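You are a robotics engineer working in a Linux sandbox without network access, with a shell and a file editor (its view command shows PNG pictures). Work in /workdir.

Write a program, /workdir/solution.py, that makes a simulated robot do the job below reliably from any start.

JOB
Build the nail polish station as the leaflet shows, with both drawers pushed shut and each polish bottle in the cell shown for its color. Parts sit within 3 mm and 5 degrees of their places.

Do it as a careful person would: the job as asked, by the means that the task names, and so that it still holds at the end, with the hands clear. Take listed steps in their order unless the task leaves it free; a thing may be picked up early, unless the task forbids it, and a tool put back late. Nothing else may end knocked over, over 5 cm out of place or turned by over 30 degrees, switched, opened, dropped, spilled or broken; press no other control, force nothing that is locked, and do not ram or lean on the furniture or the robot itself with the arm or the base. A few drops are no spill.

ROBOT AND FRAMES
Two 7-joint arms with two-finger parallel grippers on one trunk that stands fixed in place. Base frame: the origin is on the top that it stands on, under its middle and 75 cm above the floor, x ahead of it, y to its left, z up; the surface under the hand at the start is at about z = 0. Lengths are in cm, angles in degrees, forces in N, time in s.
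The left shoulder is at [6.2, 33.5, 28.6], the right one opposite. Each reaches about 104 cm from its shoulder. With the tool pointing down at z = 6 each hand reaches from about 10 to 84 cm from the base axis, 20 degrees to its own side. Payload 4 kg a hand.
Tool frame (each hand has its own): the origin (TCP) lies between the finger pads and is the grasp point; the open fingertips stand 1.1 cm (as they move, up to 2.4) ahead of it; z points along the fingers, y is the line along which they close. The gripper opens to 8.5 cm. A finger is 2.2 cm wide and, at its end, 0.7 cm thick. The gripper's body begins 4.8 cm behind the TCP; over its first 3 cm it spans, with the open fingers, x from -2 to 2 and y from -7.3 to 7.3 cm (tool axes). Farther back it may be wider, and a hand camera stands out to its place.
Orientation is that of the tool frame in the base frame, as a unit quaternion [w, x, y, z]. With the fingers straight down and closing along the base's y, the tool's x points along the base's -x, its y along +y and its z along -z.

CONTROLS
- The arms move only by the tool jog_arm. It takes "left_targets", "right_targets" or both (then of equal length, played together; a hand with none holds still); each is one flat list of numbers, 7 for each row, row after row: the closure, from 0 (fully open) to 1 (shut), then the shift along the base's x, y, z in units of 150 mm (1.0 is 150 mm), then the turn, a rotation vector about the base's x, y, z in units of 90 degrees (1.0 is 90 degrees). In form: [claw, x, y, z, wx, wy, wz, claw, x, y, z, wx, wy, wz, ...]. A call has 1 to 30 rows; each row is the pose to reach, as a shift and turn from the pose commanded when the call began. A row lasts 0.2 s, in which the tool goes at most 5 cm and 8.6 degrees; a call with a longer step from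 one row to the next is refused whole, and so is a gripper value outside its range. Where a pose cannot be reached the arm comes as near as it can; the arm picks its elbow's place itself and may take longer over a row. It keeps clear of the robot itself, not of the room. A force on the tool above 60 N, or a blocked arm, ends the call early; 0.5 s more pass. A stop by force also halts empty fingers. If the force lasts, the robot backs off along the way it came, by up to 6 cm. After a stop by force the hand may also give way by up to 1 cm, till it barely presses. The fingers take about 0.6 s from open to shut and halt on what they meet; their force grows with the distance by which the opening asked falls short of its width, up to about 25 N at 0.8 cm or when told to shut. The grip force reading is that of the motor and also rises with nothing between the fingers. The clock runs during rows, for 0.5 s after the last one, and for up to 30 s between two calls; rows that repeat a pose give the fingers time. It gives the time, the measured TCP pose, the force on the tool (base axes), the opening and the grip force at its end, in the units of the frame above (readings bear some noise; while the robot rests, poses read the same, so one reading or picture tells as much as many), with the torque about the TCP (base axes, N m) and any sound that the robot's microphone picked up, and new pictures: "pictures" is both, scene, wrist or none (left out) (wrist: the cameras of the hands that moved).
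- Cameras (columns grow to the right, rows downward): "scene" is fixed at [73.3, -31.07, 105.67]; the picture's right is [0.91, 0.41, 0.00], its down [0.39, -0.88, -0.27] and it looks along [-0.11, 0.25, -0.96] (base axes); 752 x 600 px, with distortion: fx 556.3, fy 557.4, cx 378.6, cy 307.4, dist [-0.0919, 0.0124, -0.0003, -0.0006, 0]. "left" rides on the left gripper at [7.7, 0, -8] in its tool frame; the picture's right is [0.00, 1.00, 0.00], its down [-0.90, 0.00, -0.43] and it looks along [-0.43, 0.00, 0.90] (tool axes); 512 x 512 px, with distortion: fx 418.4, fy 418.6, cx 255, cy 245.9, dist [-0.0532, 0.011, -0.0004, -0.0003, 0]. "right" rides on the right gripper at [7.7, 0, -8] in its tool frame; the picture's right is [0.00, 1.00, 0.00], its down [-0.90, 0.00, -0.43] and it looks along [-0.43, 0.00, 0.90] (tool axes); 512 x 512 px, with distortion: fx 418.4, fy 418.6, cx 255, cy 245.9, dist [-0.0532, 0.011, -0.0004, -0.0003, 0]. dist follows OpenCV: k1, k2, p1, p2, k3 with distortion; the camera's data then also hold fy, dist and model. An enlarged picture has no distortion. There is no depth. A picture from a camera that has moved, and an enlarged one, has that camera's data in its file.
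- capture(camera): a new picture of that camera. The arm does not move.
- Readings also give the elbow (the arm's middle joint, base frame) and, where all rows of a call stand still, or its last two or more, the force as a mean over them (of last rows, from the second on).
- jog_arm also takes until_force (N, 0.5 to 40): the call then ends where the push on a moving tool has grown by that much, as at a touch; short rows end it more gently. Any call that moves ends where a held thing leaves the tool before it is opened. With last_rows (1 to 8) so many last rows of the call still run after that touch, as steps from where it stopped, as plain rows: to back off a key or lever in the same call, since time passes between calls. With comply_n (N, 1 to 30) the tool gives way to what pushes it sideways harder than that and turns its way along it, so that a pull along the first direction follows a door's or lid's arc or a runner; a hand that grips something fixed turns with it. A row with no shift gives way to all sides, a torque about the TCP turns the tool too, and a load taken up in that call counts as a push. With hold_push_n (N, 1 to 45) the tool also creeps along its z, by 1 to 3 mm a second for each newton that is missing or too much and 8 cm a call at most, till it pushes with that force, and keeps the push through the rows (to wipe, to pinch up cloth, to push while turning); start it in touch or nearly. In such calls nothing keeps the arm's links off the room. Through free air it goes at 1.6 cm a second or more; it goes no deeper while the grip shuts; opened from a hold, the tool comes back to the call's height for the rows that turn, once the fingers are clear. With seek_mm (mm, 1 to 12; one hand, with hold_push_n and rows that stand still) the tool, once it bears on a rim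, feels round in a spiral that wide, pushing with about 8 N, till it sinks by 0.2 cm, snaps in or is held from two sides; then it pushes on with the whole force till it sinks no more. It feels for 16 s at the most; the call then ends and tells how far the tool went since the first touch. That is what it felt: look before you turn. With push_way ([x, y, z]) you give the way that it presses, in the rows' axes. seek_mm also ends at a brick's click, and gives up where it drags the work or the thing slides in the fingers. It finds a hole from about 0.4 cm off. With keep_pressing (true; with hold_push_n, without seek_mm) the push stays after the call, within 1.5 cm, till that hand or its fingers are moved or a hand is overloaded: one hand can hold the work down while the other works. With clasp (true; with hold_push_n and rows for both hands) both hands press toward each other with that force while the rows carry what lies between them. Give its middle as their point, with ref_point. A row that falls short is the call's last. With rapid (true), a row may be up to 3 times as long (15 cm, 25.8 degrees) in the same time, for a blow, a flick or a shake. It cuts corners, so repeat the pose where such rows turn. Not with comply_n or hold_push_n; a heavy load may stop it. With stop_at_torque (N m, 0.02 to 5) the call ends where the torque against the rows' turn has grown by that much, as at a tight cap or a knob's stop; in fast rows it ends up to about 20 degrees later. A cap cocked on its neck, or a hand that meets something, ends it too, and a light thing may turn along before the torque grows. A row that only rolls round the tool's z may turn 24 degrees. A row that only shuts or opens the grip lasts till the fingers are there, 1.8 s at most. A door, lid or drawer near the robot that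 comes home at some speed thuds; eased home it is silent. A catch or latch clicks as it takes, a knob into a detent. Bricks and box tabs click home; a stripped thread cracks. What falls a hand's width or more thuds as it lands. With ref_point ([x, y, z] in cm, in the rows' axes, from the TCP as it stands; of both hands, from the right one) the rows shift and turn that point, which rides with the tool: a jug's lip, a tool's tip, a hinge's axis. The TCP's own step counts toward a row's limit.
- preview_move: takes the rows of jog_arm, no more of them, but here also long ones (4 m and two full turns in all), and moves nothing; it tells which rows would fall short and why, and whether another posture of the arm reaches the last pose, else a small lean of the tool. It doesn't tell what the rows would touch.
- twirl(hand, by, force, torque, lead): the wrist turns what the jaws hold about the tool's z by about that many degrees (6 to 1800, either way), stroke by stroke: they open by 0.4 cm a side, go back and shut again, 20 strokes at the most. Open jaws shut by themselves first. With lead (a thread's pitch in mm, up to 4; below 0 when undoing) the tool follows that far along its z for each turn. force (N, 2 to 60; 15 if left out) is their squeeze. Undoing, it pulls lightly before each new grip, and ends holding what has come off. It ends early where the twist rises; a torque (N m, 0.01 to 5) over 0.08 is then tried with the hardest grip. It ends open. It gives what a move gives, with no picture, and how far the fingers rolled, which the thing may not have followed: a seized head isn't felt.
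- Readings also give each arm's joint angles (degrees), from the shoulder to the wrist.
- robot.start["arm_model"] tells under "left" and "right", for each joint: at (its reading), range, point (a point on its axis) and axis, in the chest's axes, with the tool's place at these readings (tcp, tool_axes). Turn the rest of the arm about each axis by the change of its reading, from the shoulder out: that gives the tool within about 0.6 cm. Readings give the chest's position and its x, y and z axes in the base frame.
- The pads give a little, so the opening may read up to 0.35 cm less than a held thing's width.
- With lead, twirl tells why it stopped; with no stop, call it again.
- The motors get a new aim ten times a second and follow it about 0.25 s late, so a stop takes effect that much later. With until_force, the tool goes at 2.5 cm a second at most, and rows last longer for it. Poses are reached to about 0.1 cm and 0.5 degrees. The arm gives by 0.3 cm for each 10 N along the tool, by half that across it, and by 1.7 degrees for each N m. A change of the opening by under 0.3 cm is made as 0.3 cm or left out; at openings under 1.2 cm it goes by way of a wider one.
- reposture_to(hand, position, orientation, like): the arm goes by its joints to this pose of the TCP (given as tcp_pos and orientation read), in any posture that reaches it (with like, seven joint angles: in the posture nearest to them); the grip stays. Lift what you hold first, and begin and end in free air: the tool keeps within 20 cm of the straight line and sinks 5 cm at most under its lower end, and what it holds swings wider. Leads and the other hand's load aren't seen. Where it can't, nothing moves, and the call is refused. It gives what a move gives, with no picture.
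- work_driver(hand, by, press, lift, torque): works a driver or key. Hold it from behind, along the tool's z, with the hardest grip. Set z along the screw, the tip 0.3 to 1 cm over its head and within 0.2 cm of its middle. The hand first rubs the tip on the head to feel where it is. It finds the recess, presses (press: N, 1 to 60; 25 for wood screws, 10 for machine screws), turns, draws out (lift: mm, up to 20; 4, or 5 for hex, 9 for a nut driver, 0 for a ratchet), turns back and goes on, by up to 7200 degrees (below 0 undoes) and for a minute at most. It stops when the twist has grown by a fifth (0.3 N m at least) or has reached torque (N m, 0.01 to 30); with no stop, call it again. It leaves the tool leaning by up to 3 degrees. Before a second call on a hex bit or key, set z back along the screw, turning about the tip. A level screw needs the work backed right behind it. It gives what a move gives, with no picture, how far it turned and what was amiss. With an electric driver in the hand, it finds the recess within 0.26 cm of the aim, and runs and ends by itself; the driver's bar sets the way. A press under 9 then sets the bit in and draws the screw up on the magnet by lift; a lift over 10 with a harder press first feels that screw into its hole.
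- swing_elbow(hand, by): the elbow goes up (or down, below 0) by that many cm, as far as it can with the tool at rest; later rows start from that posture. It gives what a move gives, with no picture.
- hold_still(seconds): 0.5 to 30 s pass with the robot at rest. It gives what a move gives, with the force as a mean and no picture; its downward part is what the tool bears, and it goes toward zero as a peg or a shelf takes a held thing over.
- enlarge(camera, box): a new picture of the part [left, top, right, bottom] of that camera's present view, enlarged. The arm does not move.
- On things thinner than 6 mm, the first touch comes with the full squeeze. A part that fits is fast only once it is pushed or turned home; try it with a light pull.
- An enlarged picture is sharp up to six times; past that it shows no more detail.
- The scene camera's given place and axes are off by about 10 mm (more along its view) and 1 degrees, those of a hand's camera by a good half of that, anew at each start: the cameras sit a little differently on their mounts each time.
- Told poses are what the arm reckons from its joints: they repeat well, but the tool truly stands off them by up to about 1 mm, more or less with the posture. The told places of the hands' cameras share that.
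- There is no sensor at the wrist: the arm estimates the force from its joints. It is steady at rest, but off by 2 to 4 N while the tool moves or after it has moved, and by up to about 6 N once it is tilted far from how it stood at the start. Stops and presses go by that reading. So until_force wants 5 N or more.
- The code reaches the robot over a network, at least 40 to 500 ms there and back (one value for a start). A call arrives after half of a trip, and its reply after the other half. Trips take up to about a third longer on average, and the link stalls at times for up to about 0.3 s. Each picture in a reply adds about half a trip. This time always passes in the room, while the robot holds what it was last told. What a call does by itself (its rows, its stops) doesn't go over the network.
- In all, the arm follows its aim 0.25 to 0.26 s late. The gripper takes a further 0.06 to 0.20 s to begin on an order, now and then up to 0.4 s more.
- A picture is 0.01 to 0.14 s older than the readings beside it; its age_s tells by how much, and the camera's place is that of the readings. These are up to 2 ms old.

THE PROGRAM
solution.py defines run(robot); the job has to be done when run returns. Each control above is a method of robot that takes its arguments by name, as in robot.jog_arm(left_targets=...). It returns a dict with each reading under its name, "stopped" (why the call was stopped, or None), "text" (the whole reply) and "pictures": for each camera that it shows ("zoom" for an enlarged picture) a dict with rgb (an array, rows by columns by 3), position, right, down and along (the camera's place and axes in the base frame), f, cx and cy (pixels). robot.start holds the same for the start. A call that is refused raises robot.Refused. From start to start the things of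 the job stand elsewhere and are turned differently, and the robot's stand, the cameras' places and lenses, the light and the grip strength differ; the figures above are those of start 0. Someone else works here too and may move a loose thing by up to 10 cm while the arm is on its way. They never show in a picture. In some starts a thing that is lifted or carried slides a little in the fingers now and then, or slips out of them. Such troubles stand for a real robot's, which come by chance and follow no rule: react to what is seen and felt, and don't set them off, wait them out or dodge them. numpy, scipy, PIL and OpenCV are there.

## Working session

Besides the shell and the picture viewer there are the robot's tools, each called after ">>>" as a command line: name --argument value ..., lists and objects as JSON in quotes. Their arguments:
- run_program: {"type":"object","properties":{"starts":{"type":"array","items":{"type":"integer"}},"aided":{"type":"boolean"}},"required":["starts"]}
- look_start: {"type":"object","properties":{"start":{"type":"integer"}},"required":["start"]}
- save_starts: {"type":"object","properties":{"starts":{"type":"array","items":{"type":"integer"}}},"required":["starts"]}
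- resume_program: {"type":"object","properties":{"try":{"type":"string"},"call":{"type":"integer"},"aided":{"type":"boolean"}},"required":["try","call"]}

Start 0 reads:
time_s: 0.0
left_tcp_pos: [45.23, 7.93, 31.92]
left_orientation: [0.0, 0.0, 1.0, 0.0]
left_wrist_force: [0.0, 0.0, 0.0]
left_torque: [0.0, 0.0, 0.0]
left_finger_gap: 8.52
left_grasp_force: 0.1
left_joint angles: [19.7, 23.0, -19.7, 76.7, 7.6, 81.5, 141.0]
left_elbow: [21.51, 28.13, 67.4]
right_tcp_pos: [51.33, -47.54, 29.75]
right_orientation: [0.0, -0.001, 1.0, 0.0]
right_wrist_force: [0.0, 0.0, 0.0]
right_torque: [0.0, 0.0, 0.0]
right_finger_gap: 8.52
right_grasp_force: 0.1
right_joint angles: [15.3, 30.0, 55.8, 79.6, -24.6, 83.0, -140.2]
right_elbow: [26.89, -28.11, 64.81]
chest position: [-0.0, -0.01, 28.57]
chest axes: [[1.0, 0.0004, 0.0], [-0.0004, 1.0, 0.0], [0.0, 0.0, 1.0]]
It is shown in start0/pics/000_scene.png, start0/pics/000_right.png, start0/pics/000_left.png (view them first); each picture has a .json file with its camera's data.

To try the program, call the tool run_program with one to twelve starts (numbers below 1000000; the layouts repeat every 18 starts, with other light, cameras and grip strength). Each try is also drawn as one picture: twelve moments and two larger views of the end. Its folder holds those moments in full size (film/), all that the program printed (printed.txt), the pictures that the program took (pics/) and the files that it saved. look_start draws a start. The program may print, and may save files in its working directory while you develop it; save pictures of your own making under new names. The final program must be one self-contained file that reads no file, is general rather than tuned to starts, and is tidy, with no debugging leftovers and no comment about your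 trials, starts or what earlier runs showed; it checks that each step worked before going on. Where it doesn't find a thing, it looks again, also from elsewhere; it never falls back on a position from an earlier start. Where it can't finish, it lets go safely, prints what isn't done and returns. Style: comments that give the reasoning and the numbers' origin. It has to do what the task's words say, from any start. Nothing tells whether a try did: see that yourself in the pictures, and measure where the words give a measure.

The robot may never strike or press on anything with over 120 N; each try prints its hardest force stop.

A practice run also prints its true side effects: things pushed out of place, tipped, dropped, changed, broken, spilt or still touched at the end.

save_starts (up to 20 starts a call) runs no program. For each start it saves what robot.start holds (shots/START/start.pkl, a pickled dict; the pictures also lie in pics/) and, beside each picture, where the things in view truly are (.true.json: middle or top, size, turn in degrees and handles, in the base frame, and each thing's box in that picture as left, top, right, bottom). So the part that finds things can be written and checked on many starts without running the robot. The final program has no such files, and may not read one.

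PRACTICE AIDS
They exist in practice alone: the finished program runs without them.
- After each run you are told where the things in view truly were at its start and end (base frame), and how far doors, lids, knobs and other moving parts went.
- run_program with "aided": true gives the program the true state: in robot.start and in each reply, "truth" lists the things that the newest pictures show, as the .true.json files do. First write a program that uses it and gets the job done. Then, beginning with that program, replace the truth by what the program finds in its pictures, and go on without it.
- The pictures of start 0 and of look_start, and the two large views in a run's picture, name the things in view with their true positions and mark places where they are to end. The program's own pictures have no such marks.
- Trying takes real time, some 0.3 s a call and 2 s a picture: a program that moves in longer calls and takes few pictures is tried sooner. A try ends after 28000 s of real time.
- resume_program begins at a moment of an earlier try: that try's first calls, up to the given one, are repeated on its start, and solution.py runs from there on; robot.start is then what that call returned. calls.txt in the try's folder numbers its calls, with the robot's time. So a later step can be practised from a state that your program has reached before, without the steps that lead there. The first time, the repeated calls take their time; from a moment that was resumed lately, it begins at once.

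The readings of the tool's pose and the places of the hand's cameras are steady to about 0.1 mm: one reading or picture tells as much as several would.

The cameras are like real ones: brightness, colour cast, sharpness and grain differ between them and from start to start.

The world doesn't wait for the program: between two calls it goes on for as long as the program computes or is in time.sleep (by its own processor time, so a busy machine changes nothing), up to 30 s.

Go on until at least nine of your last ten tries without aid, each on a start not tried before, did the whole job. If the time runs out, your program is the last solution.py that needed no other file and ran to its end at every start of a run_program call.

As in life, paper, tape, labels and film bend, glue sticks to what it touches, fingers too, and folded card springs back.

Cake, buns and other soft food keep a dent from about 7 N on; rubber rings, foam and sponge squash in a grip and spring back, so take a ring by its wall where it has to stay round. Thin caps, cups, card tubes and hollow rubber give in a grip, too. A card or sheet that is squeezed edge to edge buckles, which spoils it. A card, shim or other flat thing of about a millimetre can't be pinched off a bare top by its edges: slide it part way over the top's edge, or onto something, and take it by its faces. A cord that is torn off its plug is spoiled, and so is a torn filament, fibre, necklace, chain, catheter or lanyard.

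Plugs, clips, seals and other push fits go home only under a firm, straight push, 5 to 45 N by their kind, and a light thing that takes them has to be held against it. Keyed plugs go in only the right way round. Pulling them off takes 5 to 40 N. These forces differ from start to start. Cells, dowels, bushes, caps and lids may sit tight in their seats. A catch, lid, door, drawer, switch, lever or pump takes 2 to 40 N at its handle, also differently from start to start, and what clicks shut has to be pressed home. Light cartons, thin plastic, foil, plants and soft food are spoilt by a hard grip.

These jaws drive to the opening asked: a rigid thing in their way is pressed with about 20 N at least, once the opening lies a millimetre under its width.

```bash
cd /workdir; ls -laR . | head -50; cat start0/pics/*.json; nproc; free -g; python3 -c "import cv2, scipy, numpy; print(cv2.__version__, scipy.__version__, numpy.__version__)"; python3 --version; pip list 2>/dev/null
```

```text
.:
total 16
drwxr-xr-x  4 agent agent 4096 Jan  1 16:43 .
drwxr-xr-x 22 root  root  4096 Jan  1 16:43 ..
drwxr-xr-x  2 agent agent 4096 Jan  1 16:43 pics
drwxr-xr-x  3 agent agent 4096 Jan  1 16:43 start0

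./pics:
total 8
drwxr-xr-x 2 agent agent 4096 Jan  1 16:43 .
drwxr-xr-x 4 agent agent 4096 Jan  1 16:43 ..

./start0:
total 12
drwxr-xr-x 3 agent agent 4096 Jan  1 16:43 .
drwxr-xr-x 4 agent agent 4096 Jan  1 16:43 ..
drwxr-xr-x 2 agent agent 4096 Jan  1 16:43 pics

./start0/pics:
total 1288
drwxr-xr-x 2 agent agent   4096 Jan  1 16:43 .
drwxr-xr-x 3 agent agent   4096 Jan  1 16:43 ..
-rw-r--r-- 1 agent agent    271 Jan  1  1970 000_left.json
-rw-r--r-- 1 agent agent 281078 Jan  1  1970 000_left.png
-rw-r--r-- 1 agent agent    273 Jan  1  1970 000_right.json
-rw-r--r-- 1 agent agent 295307 Jan  1  1970 000_right.png
-rw-r--r-- 1 agent agent    273 Jan  1  1970 000_scene.json
-rw-r--r-- 1 agent agent 716385 Jan  1  1970 000_scene.png
{"position": [37.53, 7.82, 39.99], "right": [0.0012, 1.0, -0.0003], "down": [0.9017, -0.001, 0.4323], "along": [0.4323, -0.0007, -0.9017], "f": 418.4, "cx": 255.0, "cy": 245.9, "fy": 418.6, "dist": [-0.0532, 0.011, -0.0004, -0.0003, 0], "model": "radial", "age_s": 0.079}{"position": [43.73, -47.58, 37.72], "right": [-0.0018, 1.0, -0.0003], "down": [0.9017, 0.0017, 0.4322], "along": [0.4322, 0.0006, -0.9017], "f": 418.4, "cx": 255.0, "cy": 245.9, "fy": 418.6, "dist": [-0.0532, 0.011, -0.0004, -0.0003, 0], "model": "radial", "age_s": 0.112}{"position": [73.3, -31.07, 105.67], "right": [0.9123, 0.4096, 0.0], "down": [0.394, -0.8776, -0.2732], "along": [-0.1119, 0.2492, -0.962], "f": 556.3, "cx": 378.6, "cy": 307.4, "fy": 557.4, "dist": [-0.0919, 0.0124, -0.0003, -0.0006, 0], "model": "radial", "age_s": 0.101}2
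               total        used        free      shared  buff/cache   available
Mem:               3           0           3           0           0           3
Swap:              0           0           0
4.12.0 1.16.1 2.3.5
Python 3.13.15
```

View /workdir/start0/pics/000_scene.png

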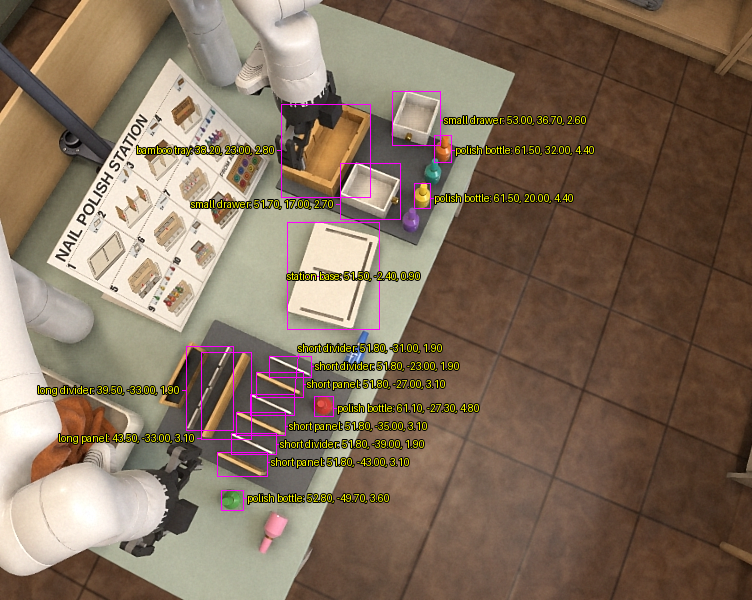

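View /workdir/start0/pics/000_right.png

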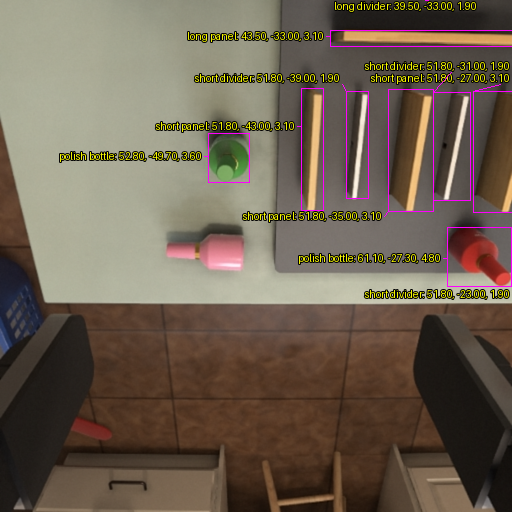

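View /workdir/start0/pics/000_left.png

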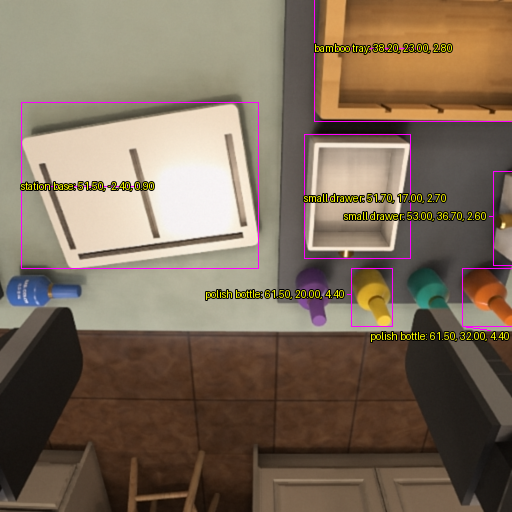

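>>> save_starts --starts '[0,1,2,3,4,5,6,7,8,9,10,11,12,13,14,15,16,17]'

```text
shots/0: start.pkl, pics/000_scene.true.json, pics/000_right.true.json, pics/000_left.true.json
shots/1: start.pkl, pics/000_scene.true.json, pics/000_right.true.json, pics/000_left.true.json
shots/2: start.pkl, pics/000_scene.true.json, pics/000_right.true.json, pics/000_left.true.json
shots/3: start.pkl, pics/000_scene.true.json, pics/000_right.true.json, pics/000_left.true.json
shots/4: start.pkl, pics/000_scene.true.json, pics/000_right.true.json, pics/000_left.true.json
shots/5: start.pkl, pics/000_scene.true.json, pics/000_right.true.json, pics/000_left.true.json
shots/6: start.pkl, pics/000_scene.true.json, pics/000_right.true.json, pics/000_left.true.json
shots/7: start.pkl, pics/000_scene.true.json, pics/000_right.true.json, pics/000_left.true.json
shots/8: start.pkl, pics/000_scene.true.json, pics/000_right.true.json, pics/000_left.true.json
shots/9: start.pkl, pics/000_scene.true.json, pics/000_right.true.json, pics/000_left.true.json
shots/10: start.pkl, pics/000_scene.true.json, pics/000_right.true.json, pics/000_left.true.json
shots/11: start.pkl, pics/000_scene.true.json, pics/000_right.true.json, pics/000_left.true.json
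shots/12: start.pkl, pics/000_scene.true.json, pics/000_right.true.json, pics/000_left.true.json
shots/13: start.pkl, pics/000_scene.true.json, pics/000_right.true.json, pics/000_left.true.json
shots/14: start.pkl, pics/000_scene.true.json, pics/000_right.true.json, pics/000_left.true.json
shots/15: start.pkl, pics/000_scene.true.json, pics/000_right.true.json, pics/000_left.true.json
shots/16: start.pkl, pics/000_scene.true.json, pics/000_right.true.json, pics/000_left.true.json
shots/17: start.pkl, pics/000_scene.true.json, pics/000_right.true.json, pics/000_left.true.json
```

>>> look_start --start 1

```text
time_s: 0.0
left_tcp_pos: [45.51, 6.65, 28.03]
left_orientation: [0.0, -0.001, 1.0, 0.0]
left_wrist_force: [0.0, 0.0, 0.0]
left_torque: [0.0, 0.0, 0.0]
left_finger_gap: 8.51
left_grasp_force: 0.0
left_joint angles: [19.4, 25.8, -22.1, 80.2, 9.8, 75.9, 138.0]
left_elbow: [23.3, 27.51, 66.61]
right_tcp_pos: [52.39, -33.97, 26.08]
right_orientation: [0.001, 0.0, 1.0, 0.0]
right_wrist_force: [0.0, 0.0, 0.0]
right_torque: [0.0, 0.0, 0.0]
right_finger_gap: 8.51
right_grasp_force: 0.0
right_joint angles: [38.7, 34.6, 67.8, 87.3, -32.3, 79.9, -148.8]
right_elbow: [25.6, -18.49, 62.91]
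chest position: [0.0, 0.01, 28.58]
chest axes: [[1.0, 0.0, 0.0], [0.0, 1.0, 0.0], [0.0, 0.0, 1.0]]
pictures: runs/002_start1/pics/000_scene.png, runs/002_start1/pics/000_right.png, runs/002_start1/pics/000_left.png
```

```bash
cd /workdir; ls -R shots/0 runs; cat shots/0/pics/000_scene.true.json; echo; python3 -c "
import pickle
d=pickle.load(open('shots/0/start.pkl','rb'))
for k,v in d.items():
    if k=='pictures':
        for c,p in v.items(): print(c,{a:(b.shape if hasattr(b,'shape') else b) for a,b in p.items()})
    else: print(k,repr(v))
"
```

```text
runs:
002_start1

runs/002_start1:
pics

runs/002_start1/pics:
000_left.json
000_left.png
000_right.json
000_right.png
000_scene.json
000_scene.png

shots/0:
pics
start.pkl

shots/0/pics:
000_left.json
000_left.png
000_left.true.json
000_right.json
000_right.png
000_right.true.json
000_scene.json
000_scene.png
000_scene.true.json
{"time_s": 0.0, "things": [{"name": "station base", "centre": [51.5, -2.4, 0.9], "size": [20.0, 13.7, 1.8], "yaw": -82.0, "tilt": 0, "foot_top_z": [0.0, 1.8], "box": [287, 222, 379, 329]}, {"name": "short panel", "centre": [51.8, -43.0, 3.1], "size": [0.6, 8.9, 5.4], "yaw": 90.0, "tilt": 0, "foot_top_z": [0.4, 5.8], "box": [217, 452, 267, 476]}, {"name": "short panel", "centre": [51.8, -35.0, 3.1], "size": [0.6, 8.9, 5.4], "yaw": 90.0, "tilt": 0, "foot_top_z": [0.4, 5.8], "box": [236, 412, 285, 435]}, {"name": "short panel", "centre": [51.8, -27.0, 3.1], "size": [0.6, 8.9, 5.4], "yaw": 90.0, "tilt": 0, "foot_top_z": [0.4, 5.8], "box": [256, 372, 303, 397]}, {"name": "long panel", "centre": [43.5, -33.0, 3.1], "size": [17.0, 0.6, 5.4], "yaw": 90.0, "tilt": 0, "foot_top_z": [0.4, 5.8], "box": [201, 352, 251, 439]}, {"name": "bamboo tray", "centre": [38.2, 23.0, 2.8], "size": [19.4, 11.7, 4.0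], "yaw": 90.0, "tilt": 0, "foot_top_z": [0.8, 4.8], "box": [281, 104, 370, 197]}, {"name": "small drawer", "centre": [51.7, 17.0, 2.7], "size": [8.0, 11.4, 3.8], "yaw": 90.0, "tilt": 0, "foot_top_z": [0.8, 4.6], "box": [340, 163, 400, 219]}, {"name": "small drawer", "centre": [53.0, 36.7, 2.6], "size": [8.0, 11.4, 3.8], "yaw": 6.0, "tilt": 7, "foot_top_z": [0.0, 5.2], "box": [392, 91, 440, 145]}, {"name": "long divider", "centre": [39.5, -33.0, 1.9], "size": [17.1, 0.4, 3.0], "yaw": 90.0, "tilt": 0, "foot_top_z": [0.4, 3.4], "box": [186, 346, 233, 430]}, {"name": "short divider", "centre": [51.8, -39.0, 1.9], "size": [0.4, 8.5, 3.0], "yaw": 90.0, "tilt": 0, "foot_top_z": [0.4, 3.4], "box": [231, 433, 276, 454]}, {"name": "short divider", "centre": [51.8, -31.0, 1.9], "size": [0.4, 8.5, 3.0], "yaw": 90.0, "tilt": 0, "foot_top_z": [0.4, 3.4], "box": [250, 394, 294, 415]}, {"name": "short divider", "centre": [51.8, -23.0, 1.9], "size": [0.4, 8.5, 3.0], "yaw": 90.0, "tilt": 0, "foot_top_z": [0.4, 3.4], "box": [269, 356, 311, 377]}, {"name": "polish bottle", "centre": [61.1, -27.3, 4.8], "size": [3.4, 3.4, 7.2], "yaw": -125.0, "tilt": 0, "foot_top_z": [1.2, 8.4], "box": [314, 396, 333, 416]}, {"name": "polish bottle", "centre": [61.5, 32.0, 4.4], "size": [3.4, 3.4, 7.2], "yaw": 90.0, "tilt": 0, "foot_top_z": [0.8, 8.0], "box": [434, 135, 451, 162]}, {"name": "polish bottle", "centre": [61.5, 20.0, 4.4], "size": [3.4, 3.4, 7.2], "yaw": 90.0, "tilt": 0, "foot_top_z": [0.8, 8.0], "box": [414, 183, 430, 208]}, {"name": "polish bottle", "centre": [52.8, -49.7, 3.6], "size": [3.4, 3.4, 7.2], "yaw": -80.0, "tilt": 0, "foot_top_z": [0.0, 7.2], "box": [221, 490, 243, 510]}]}
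stopped None
text 'time_s: 0.0\nleft_tcp_pos: [45.23, 7.93, 31.92]\nleft_orientation: [0.0, 0.0, 1.0, 0.0]\nleft_wrist_force: [0.0, 0.0, 0.0]\nleft_torque: [0.0, 0.0, 0.0]\nleft_finger_gap: 8.52\nleft_grasp_force: 0.1\nleft_joint angles: [19.7, 23.0, -19.7, 76.7, 7.6, 81.5, 141.0]\nleft_elbow: [21.51, 28.13, 67.4]\nright_tcp_pos: [51.33, -47.54, 29.75]\nright_orientation: [0.0, -0.001, 1.0, 0.0]\nright_wrist_force: [0.0, 0.0, 0.0]\nright_torque: [0.0, 0.0, 0.0]\nright_finger_gap: 8.52\nright_grasp_force: 0.1\nright_joint angles: [15.3, 30.0, 55.8, 79.6, -24.6, 83.0, -140.2]\nright_elbow: [26.89, -28.11, 64.81]\nchest position: [-0.0, -0.01, 28.57]\nchest axes: [[1.0, 0.0004, 0.0], [-0.0004, 1.0, 0.0], [0.0, 0.0, 1.0]]'
time_s 0.0
left_tcp_pos [45.23, 7.93, 31.92]
left_orientation [0.0, 0.0, 1.0, 0.0]
left_wrist_force [0.0, 0.0, 0.0]
left_torque [0.0, 0.0, 0.0]
left_finger_gap 8.52
left_grasp_force 0.1
left_joint angles [19.7, 23.0, -19.7, 76.7, 7.6, 81.5, 141.0]
left_elbow [21.51, 28.13, 67.4]
right_tcp_pos [51.33, -47.54, 29.75]
right_orientation [0.0, -0.001, 1.0, 0.0]
right_wrist_force [0.0, 0.0, 0.0]
right_torque [0.0, 0.0, 0.0]
right_finger_gap 8.52
right_grasp_force 0.1
right_joint angles [15.3, 30.0, 55.8, 79.6, -24.6, 83.0, -140.2]
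right_elbow [26.89, -28.11, 64.81]
chest position [-0.0, -0.01, 28.57]
chest axes [[1.0, 0.0004, 0.0], [-0.0004, 1.0, 0.0], [0.0, 0.0, 1.0]]
scene {'position': (3,), 'right': (3,), 'down': (3,), 'along': (3,), 'f': 556.3, 'cx': 378.6, 'cy': 307.4, 'fy': 557.4, 'dist': (5,), 'model': 'radial', 'age_s': 0.101, 'rgb': (600, 752, 3)}
right {'position': (3,), 'right': (3,), 'down': (3,), 'along': (3,), 'f': 418.4, 'cx': 255.0, 'cy': 245.9, 'fy': 418.6, 'dist': (5,), 'model': 'radial', 'age_s': 0.112, 'rgb': (512, 512, 3)}
left {'position': (3,), 'right': (3,), 'down': (3,), 'along': (3,), 'f': 418.4, 'cx': 255.0, 'cy': 245.9, 'fy': 418.6, 'dist': (5,), 'model': 'radial', 'age_s': 0.079, 'rgb': (512, 512, 3)}
arm_model {'left': {'at': [19.73, 23.01, -19.68, 76.7, 7.63, 81.54, 140.98], 'range': [[-175.0, 175.0], [-126.0, 126.0], [-175.0, 175.0], [2.0, 145.0], [-175.0, 175.0], [-117.0, 117.0], [-175.0, 175.0]], 'point': [[6.0, 33.0, -12.83], [6.18, 33.51, 0.0], [14.14, 31.33, 19.37], [21.49, 28.06, 38.82], [37.11, 14.56, 35.85], [45.23, 7.94, 34.3], [45.23, 7.92, 17.55]], 'axis': [[0.0, 0.0, -1.0], [0.3375, 0.9413, 0.0], [0.3679, -0.1319, 0.9204], [0.6096, 0.7817, -0.1316], [0.768, -0.6235, -0.1464], [0.6303, 0.7764, -0.0003], [0.0003, -0.0007, -1.0]], 'slides': [False, False, False, False, False, False, False], 'tcp': [45.23, 7.91, 3.35], 'tool_axes': [[-1.0, 0.0009, -0.0003], [0.0009, 1.0, -0.0007], [0.0003, -0.0007, -1.0]]}, 'right': {'at': [15.34, 29.99, 55.8, 79.64, -24.6, 83.03, -140.18], 'range': [[-175.0, 175.0], [-126.0, 126.0], [-175.0, 175.0], [2.0, 145.0], [-175.0, 175.0], [-117.0, 117.0], [-175.0, 175.0]], 'point': [[6.0, -33.0, -12.83], [6.14, -33.52, 0.0], [16.45, -31.35, 18.22], [26.94, -28.1, 36.18], [43.2, -40.85, 33.4], [51.3, -47.56, 32.13], [51.32, -47.55, 15.38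]], 'axis': [[0.0, 0.0, 1.0], [-0.2646, 0.9644, 0.0], [-0.482, -0.1323, -0.8661], [0.5421, 0.7316, -0.4134], [-0.7637, 0.6341, 0.1207], [0.6388, 0.7694, -0.0002], [-0.0003, 0.0006, 1.0]], 'slides': [False, False, False, False, False, False, False], 'tcp': [51.33, -47.56, 1.18], 'tool_axes': [[-1.0, -0.0021, -0.0003], [-0.0021, 1.0, -0.0006], [0.0003, -0.0006, -1.0]]}}
```

View /workdir/runs/002_start1/pics/000_scene.png

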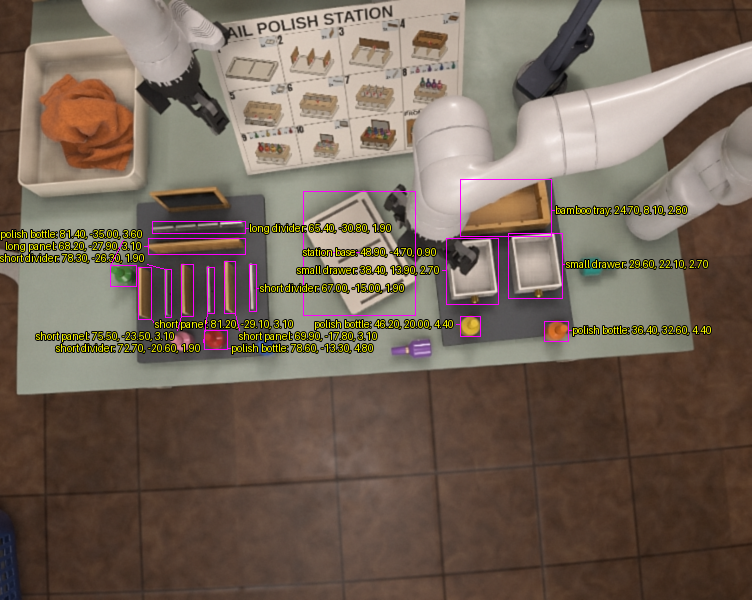

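```bash
cd /workdir; mkdir -p v; cat > tools.py <<'E'
import pickle, json, numpy as np, cv2
from PIL import Image
def load(s): return pickle.load(open(f'shots/{s}/start.pkl','rb'))
def truth(s):
    T={}
    for c in ('scene','left','right'):
        for t in json.load(open(f'shots/{s}/pics/000_{c}.true.json'))['things']:
            T[(t['name'],tuple(t['centre']))]=t
    return list(T.values())
def sheet(ims,n,name,scale=1):
    ims=[cv2.resize(i,None,fx=scale,fy=scale,interpolation=cv2.INTER_AREA if scale<1 else cv2.INTER_CUBIC) if scale!=1 else i for i in ims]
    h=max(i.shape[0] for i in ims); w=max(i.shape[1] for i in ims)
    R=(len(ims)+n-1)//n
    o=np.zeros((R*h,n*w,3),np.uint8)
    for k,i in enumerate(ims): o[k//n*h:k//n*h+i.shape[0],k%n*w:k%n*w+i.shape[1]]=i
    Image.fromarray(o).save(name)
E
python3 -c "
from tools import *
for a in range(3):
    sheet([load(s)['pictures']['scene']['rgb'] for s in range(a*6,a*6+6)],3,f'v/sc{a}.png',0.85)
for s in range(18):
    d=load(s); print('START',s,d['left_tcp_pos'],d['right_tcp_pos'],d['pictures']['scene']['position'],d['chest position'])
    for t in sorted(truth(s),key=lambda t:t['name']):
        if t['name'] in('short panel','short divider') and t['tilt']==0: continue
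        print('   ',t['name'],t['centre'],t['yaw'],t['tilt'] or '',end=';')
    print()
"
```

```text
START 0 [45.23, 7.93, 31.92] [51.33, -47.54, 29.75] [ 73.3  -31.07 105.67] [-0.0, -0.01, 28.57]
    bamboo tray [38.2, 23.0, 2.8] 90.0 ;    long divider [39.5, -33.0, 1.9] 90.0 ;    long panel [43.5, -33.0, 3.1] 90.0 ;    polish bottle [61.1, -27.3, 4.8] -125.0 ;    polish bottle [61.5, 32.0, 4.4] 90.0 ;    polish bottle [61.5, 20.0, 4.4] 90.0 ;    polish bottle [52.8, -49.7, 3.6] -80.0 ;    small drawer [51.7, 17.0, 2.7] 90.0 ;    small drawer [53.0, 36.7, 2.6] 6.0 7;    station base [51.5, -2.4, 0.9] -82.0 ;
START 1 [45.51, 6.65, 28.03] [52.39, -33.97, 26.08] [ 65.42  15.5  110.94] [0.0, 0.01, 28.58]
    bamboo tray [24.7, 8.1, 2.8] 137.0 ;    long divider [65.4, -30.8, 1.9] 135.0 ;    long panel [68.2, -27.9, 3.1] 135.0 ;    polish bottle [78.6, -13.3, 4.8] 135.0 ;    polish bottle [36.4, 32.6, 4.4] -125.0 ;    polish bottle [46.2, 20.0, 4.4] -32.0 ;    polish bottle [81.4, -35.0, 3.6] 139.0 ;    small drawer [38.4, 13.9, 2.7] 137.0 ;    small drawer [29.6, 22.1, 2.7] 137.0 ;    station base [48.9, -4.7, 0.9] 70.0 ;
START 2 [45.32, 7.77, 35.0] [47.19, -26.98, 28.28] [ 89.33  12.78 109.03] [0.02, 0.01, 28.55]
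    bamboo tray [18.2, 11.5, 2.8] -29.0 ;    long divider [65.4, -30.8, 1.9] 135.0 ;    long panel [68.2, -27.9, 3.1] 135.0 ;    polish bottle [78.6, -13.3, 4.8] 135.0 ;    polish bottle [20.6, 31.2, 1.7] 44.0 90;    polish bottle [47.4, 22.5, 4.4] 113.0 ;    polish bottle [86.8, -30.1, 3.6] 148.0 ;    small drawer [38.7, 13.2, 2.7] 135.0 ;    small drawer [30.2, 21.7, 2.7] 135.0 ;    station base [54.3, -3.4, 0.9] -165.0 ;
START 3 [43.46, 14.92, 28.19] [47.77, -26.01, 33.3] [ 82.66  15.53 106.73] [-0.01, -0.0, 28.59]
    bamboo tray [19.0, 6.2, 2.8] -138.0 ;    long divider [65.4, -30.8, 1.9] 135.0 ;    long panel [68.2, -27.9, 3.1] 135.0 ;    polish bottle [79.8, -12.7, 4.8] -165.0 ;    polish bottle [22.7, 33.2, 1.7] -143.0 90;    polish bottle [43.5, 22.3, 4.4] 135.0 ;    polish bottle [91.5, -25.2, 3.6] -129.0 ;    small drawer [38.7, 13.2, 2.7] 135.0 ;    small drawer [30.2, 21.7, 2.7] 135.0 ;    station base [56.3, 2.7, 0.9] -71.0 ;
START 4 [45.33, 7.56, 35.07] [49.96, -38.86, 31.69] [ 81.78  17.71 111.54] [0.01, 0.01, 28.59]
    bamboo tray [14.7, 7.8, 2.8] -47.0 ;    long divider [65.4, -30.8, 1.9] 135.0 ;    long panel [68.2, -27.9, 3.1] 135.0 ;    polish bottle [76.7, -9.8, 4.8] -130.0 ;    polish bottle [32.2, 32.6, 4.4] -41.0 ;    polish bottle [45.4, 23.9, 4.4] -152.0 ;    polish bottle [83.7, -34.2, 3.6] 99.0 ;    small drawer [35.3, 11.8, 2.7] -101.0 ;    small drawer [24.4, 27.9, 2.5] -142.0 7;    station base [48.8, -5.1, 0.9] 25.0 ;
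START 5 [45.45, 7.02, 27.83] [49.21, -51.11, 30.17] [ 88.57  25.43 146.68] [-0.01, 0.01, 28.58]
    bamboo tray [35.7, 32.4, 2.8] -102.0 ;    long divider [39.5, -33.0, 1.9] 90.0 ;    long panel [43.5, -33.0, 3.1] 90.0 ;    polish bottle [61.2, -30.0, 4.8] 90.0 ;    polish bottle [64.2, 32.6, 4.4] 94.0 ;    polish bottle [59.0, 39.1, 3.6] 140.0 ;    polish bottle [61.2, -42.0, 4.8] 90.0 ;    small drawer [51.7, 17.0, 2.7] 90.0 ;    small drawer [51.7, 29.0, 2.7] 90.0 ;    station base [47.6, -3.5, 0.9] 91.0 ;
START 6 [42.86, 16.59, 28.47] [41.72, -19.37, 33.66] [ 93.96  27.45 141.12] [0.01, -0.01, 28.57]
    bamboo tray [17.8, 15.0, 2.8] 135.0 ;    long divider [58.3, -23.7, 1.9] 135.0 ;    long panel [61.2, -20.9, 3.1] 135.0 ;    polish bottle [71.6, -6.2, 4.8] 135.0 ;    polish bottle [15.2, 32.7, 3.6] -27.0 ;    polish bottle [39.7, 29.3, 4.4] 91.0 ;    polish bottle [87.8, -21.4, 1.7] 43.0 90;    small drawer [31.6, 20.3, 2.7] 135.0 ;    small drawer [25.0, 30.5, 2.7] 126.0 ;    station base [46.6, -1.2, 0.9] 35.0 ;
START 7 [45.34, 7.68, 35.11] [36.1, -28.46, 34.63] [ 71.49   7.98 110.62] [-0.02, 0.02, 28.58]
    bamboo tray [24.9, 7.9, 2.8] 135.0 ;    long divider [65.4, -30.8, 1.9] 135.0 ;    long panel [68.2, -27.9, 3.1] 135.0 ;    polish bottle [78.6, -13.3, 4.8] 135.0 ;    polish bottle [27.8, 37.8, 1.7] 51.0 90;    polish bottle [43.5, 22.3, 4.4] 135.0 ;    polish bottle [88.8, -28.6, 3.6] -168.0 ;    small drawer [38.7, 13.2, 2.7] 135.0 ;    small drawer [26.5, 25.6, 2.7] 132.0 ;    station base [57.8, -0.5, 0.9] -152.0 ;
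START 8 [45.83, 3.83, 25.09] [48.88, -45.72, 33.11] [ 93.65  21.78 144.25] [-0.0, -0.01, 28.56]
    bamboo tray [36.4, 30.5, 2.8] -90.0 ;    long divider [39.5, -33.0, 1.9] 90.0 ;    long panel [43.5, -33.0, 3.1] 90.0 ;    polish bottle [61.2, -30.0, 4.8] 90.0 ;    polish bottle [61.4, 31.4, 4.4] 89.0 ;    polish bottle [49.6, 39.3, 3.6] -178.0 ;    polish bottle [48.9, -52.5, 1.7] -180.0 90;    small drawer [51.4, 16.5, 2.7] 89.0 ;    small drawer [51.5, 28.5, 2.7] 89.0 ;    station base [47.3, -4.5, 0.9] -37.0 ;
START 9 [53.78, 7.82, 30.04] [45.46, -29.91, 30.26] [ 75.9   16.81 109.78] [0.02, -0.0, 28.58]
    bamboo tray [20.3, 10.8, 2.8] 137.0 ;    long divider [65.4, -30.8, 1.9] 135.0 ;    long panel [68.2, -27.9, 3.1] 135.0 ;    polish bottle [80.7, -12.0, 4.8] 127.0 ;    polish bottle [35.2, 31.0, 4.4] 134.0 ;    polish bottle [43.9, 25.9, 4.4] -140.0 ;    polish bottle [90.1, -22.6, 4.8] -168.0 ;    small drawer [40.1, 12.3, 2.7] 56.0 ;    small drawer [30.3, 22.0, 2.7] 134.0 ;    station base [59.7, -4.0, 0.9] -145.0 ;
START 10 [36.92, 7.43, 34.27] [50.31, -36.48, 31.42] [ 70.51   8.13 108.61] [0.01, 0.01, 28.57]
    bamboo tray [19.4, 5.6, 2.8] -131.0 ;    long divider [65.4, -30.8, 1.9] 135.0 ;    long panel [68.2, -27.9, 3.1] 135.0 ;    polish bottle [78.6, -13.3, 4.8] 135.0 ;    polish bottle [16.4, 27.1, 1.7] -135.0 90;    polish bottle [28.7, 33.8, 3.6] 99.0 ;    polish bottle [87.1, -21.8, 4.8] 135.0 ;    small drawer [44.9, 21.5, 2.7] 143.0 ;    small drawer [30.3, 21.8, 2.7] 135.0 ;    station base [53.8, -3.7, 0.9] 150.0 ;
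START 11 [36.86, 7.42, 33.62] [46.49, -28.19, 24.7] [ 69.49  39.13 101.99] [-0.02, -0.0, 28.59]
    bamboo tray [17.8, 15.0, 2.8] 135.0 ;    long divider [58.3, -23.7, 1.9] 135.0 ;    long panel [61.2, -20.9, 3.1] 135.0 ;    polish bottle [71.6, -6.2, 4.8] 135.0 ;    polish bottle [27.9, 37.8, 4.4] 135.0 ;    polish bottle [22.6, 42.7, 3.6] -109.0 ;    polish bottle [82.5, -20.3, 3.6] -79.0 ;    small drawer [31.6, 20.3, 2.7] 135.0 ;    small drawer [23.1, 28.8, 2.7] 135.0 ;    station base [44.7, 3.3, 0.9] -13.0 ;
START 12 [45.81, 3.87, 24.79] [46.12, -28.75, 33.2] [ 76.33   4.32 111.02] [0.0, -0.0, 28.56]
    bamboo tray [24.2, 7.9, 2.8] 136.0 ;    long divider [65.4, -30.8, 1.9] 135.0 ;    long panel [68.2, -27.9, 3.1] 135.0 ;    polish bottle [78.6, -13.3, 4.8] 135.0 ;    polish bottle [35.1, 31.1, 4.4] 100.0 ;    polish bottle [42.5, 24.2, 4.4] 14.0 ;    polish bottle [92.6, -27.0, 3.6] 171.0 ;    small drawer [37.9, 13.5, 2.7] 136.0 ;    small drawer [29.2, 21.8, 2.7] 136.0 ;    station base [52.5, -6.0, 0.9] -117.0 ;
START 13 [61.04, 7.54, 26.75] [43.56, -32.52, 30.1] [ 77.79  12.35 111.63] [0.01, -0.0, 28.58]
    bamboo tray [32.0, 29.3, 2.8] -177.0 ;    long divider [39.5, -33.0, 1.9] 90.0 ;    long panel [43.5, -33.0, 3.1] 90.0 ;    polish bottle [61.2, -30.0, 4.8] 90.0 ;    polish bottle [61.9, 40.6, 1.7] 1.0 90;    polish bottle [63.1, 17.4, 4.4] 147.0 ;    polish bottle [51.3, -52.5, 1.7] -1.0 90;    small drawer [51.7, 17.0, 2.7] 90.0 ;    small drawer [49.3, 33.5, 2.7] -91.0 ;    station base [46.0, -5.4, 0.9] -24.0 ;
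START 14 [37.62, -0.38, 26.16] [47.89, -45.35, 30.47] [ 88.     0.96 147.65] [-0.0, 0.01, 28.57]
    bamboo tray [31.1, 30.6, 2.8] -18.0 ;    long divider [39.5, -33.0, 1.9] 90.0 ;    long panel [43.5, -33.0, 3.1] 90.0 ;    polish bottle [61.2, -30.0, 4.8] 90.0 ;    polish bottle [59.1, 33.7, 4.4] 93.0 ;    polish bottle [62.3, 21.2, 4.4] 127.0 ;    polish bottle [61.2, -42.0, 4.8] 90.0 ;    small drawer [50.2, 18.2, 2.7] 93.0 ;    small drawer [49.5, 30.2, 2.7] 93.0 ;    station base [54.8, -6.7, 0.9] 23.0 ;
START 15 [44.48, 11.64, 26.27] [50.48, -34.83, 30.69] [ 66.89  31.13 107.98] [0.0, 0.02, 28.58]
    bamboo tray [18.5, 9.8, 2.8] 145.0 ;    long divider [65.4, -30.8, 1.9] 135.0 ;    long panel [68.2, -27.9, 3.1] 135.0 ;    polish bottle [85.4, -16.0, 4.8] 58.0 ;    polish bottle [24.7, 35.4, 1.7] -126.0 90;    polish bottle [43.5, 24.0, 4.4] 140.0 ;    polish bottle [87.1, -21.8, 4.8] 135.0 ;    small drawer [37.9, 16.4, 2.7] -39.0 ;    small drawer [30.3, 22.2, 2.7] 140.0 ;    station base [57.8, 0.8, 0.9] 70.0 ;
START 16 [45.56, 6.04, 25.27] [37.46, -26.54, 33.83] [ 64.7   17.11 113.37] [-0.01, -0.0, 28.59]
    bamboo tray [18.4, 6.8, 2.8] 44.0 ;    long divider [65.4, -30.8, 1.9] 135.0 ;    long panel [68.2, -27.9, 3.1] 135.0 ;    polish bottle [78.6, -13.3, 4.8] 135.0 ;    polish bottle [29.6, 39.5, 1.7] -130.0 90;    polish bottle [43.5, 22.3, 4.4] 135.0 ;    polish bottle [88.0, -35.2, 1.7] -137.0 90;    small drawer [38.7, 13.2, 2.7] 135.0 ;    small drawer [30.2, 21.7, 2.7] 135.0 ;    station base [54.7, -2.4, 0.9] -18.0 ;
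START 17 [37.6, 0.44, 25.82] [52.85, -43.22, 26.25] [ 82.98   6.06 106.23] [0.01, 0.01, 28.59]
    bamboo tray [38.2, 23.0, 2.8] 90.0 ;    long divider [39.5, -33.0, 1.9] 90.0 ;    long panel [43.5, -33.0, 3.1] 90.0 ;    polish bottle [61.2, -30.0, 4.8] 90.0 ;    polish bottle [61.5, 32.0, 4.4] 90.0 ;    polish bottle [61.5, 20.0, 4.4] 90.0 ;    polish bottle [43.2, -45.1, 4.8] 36.0 ;    small drawer [51.7, 17.0, 2.7] 90.0 ;    small drawer [52.3, 36.7, 2.6] 22.0 6;    station base [49.5, -2.6, 0.9] 20.0 ;
```

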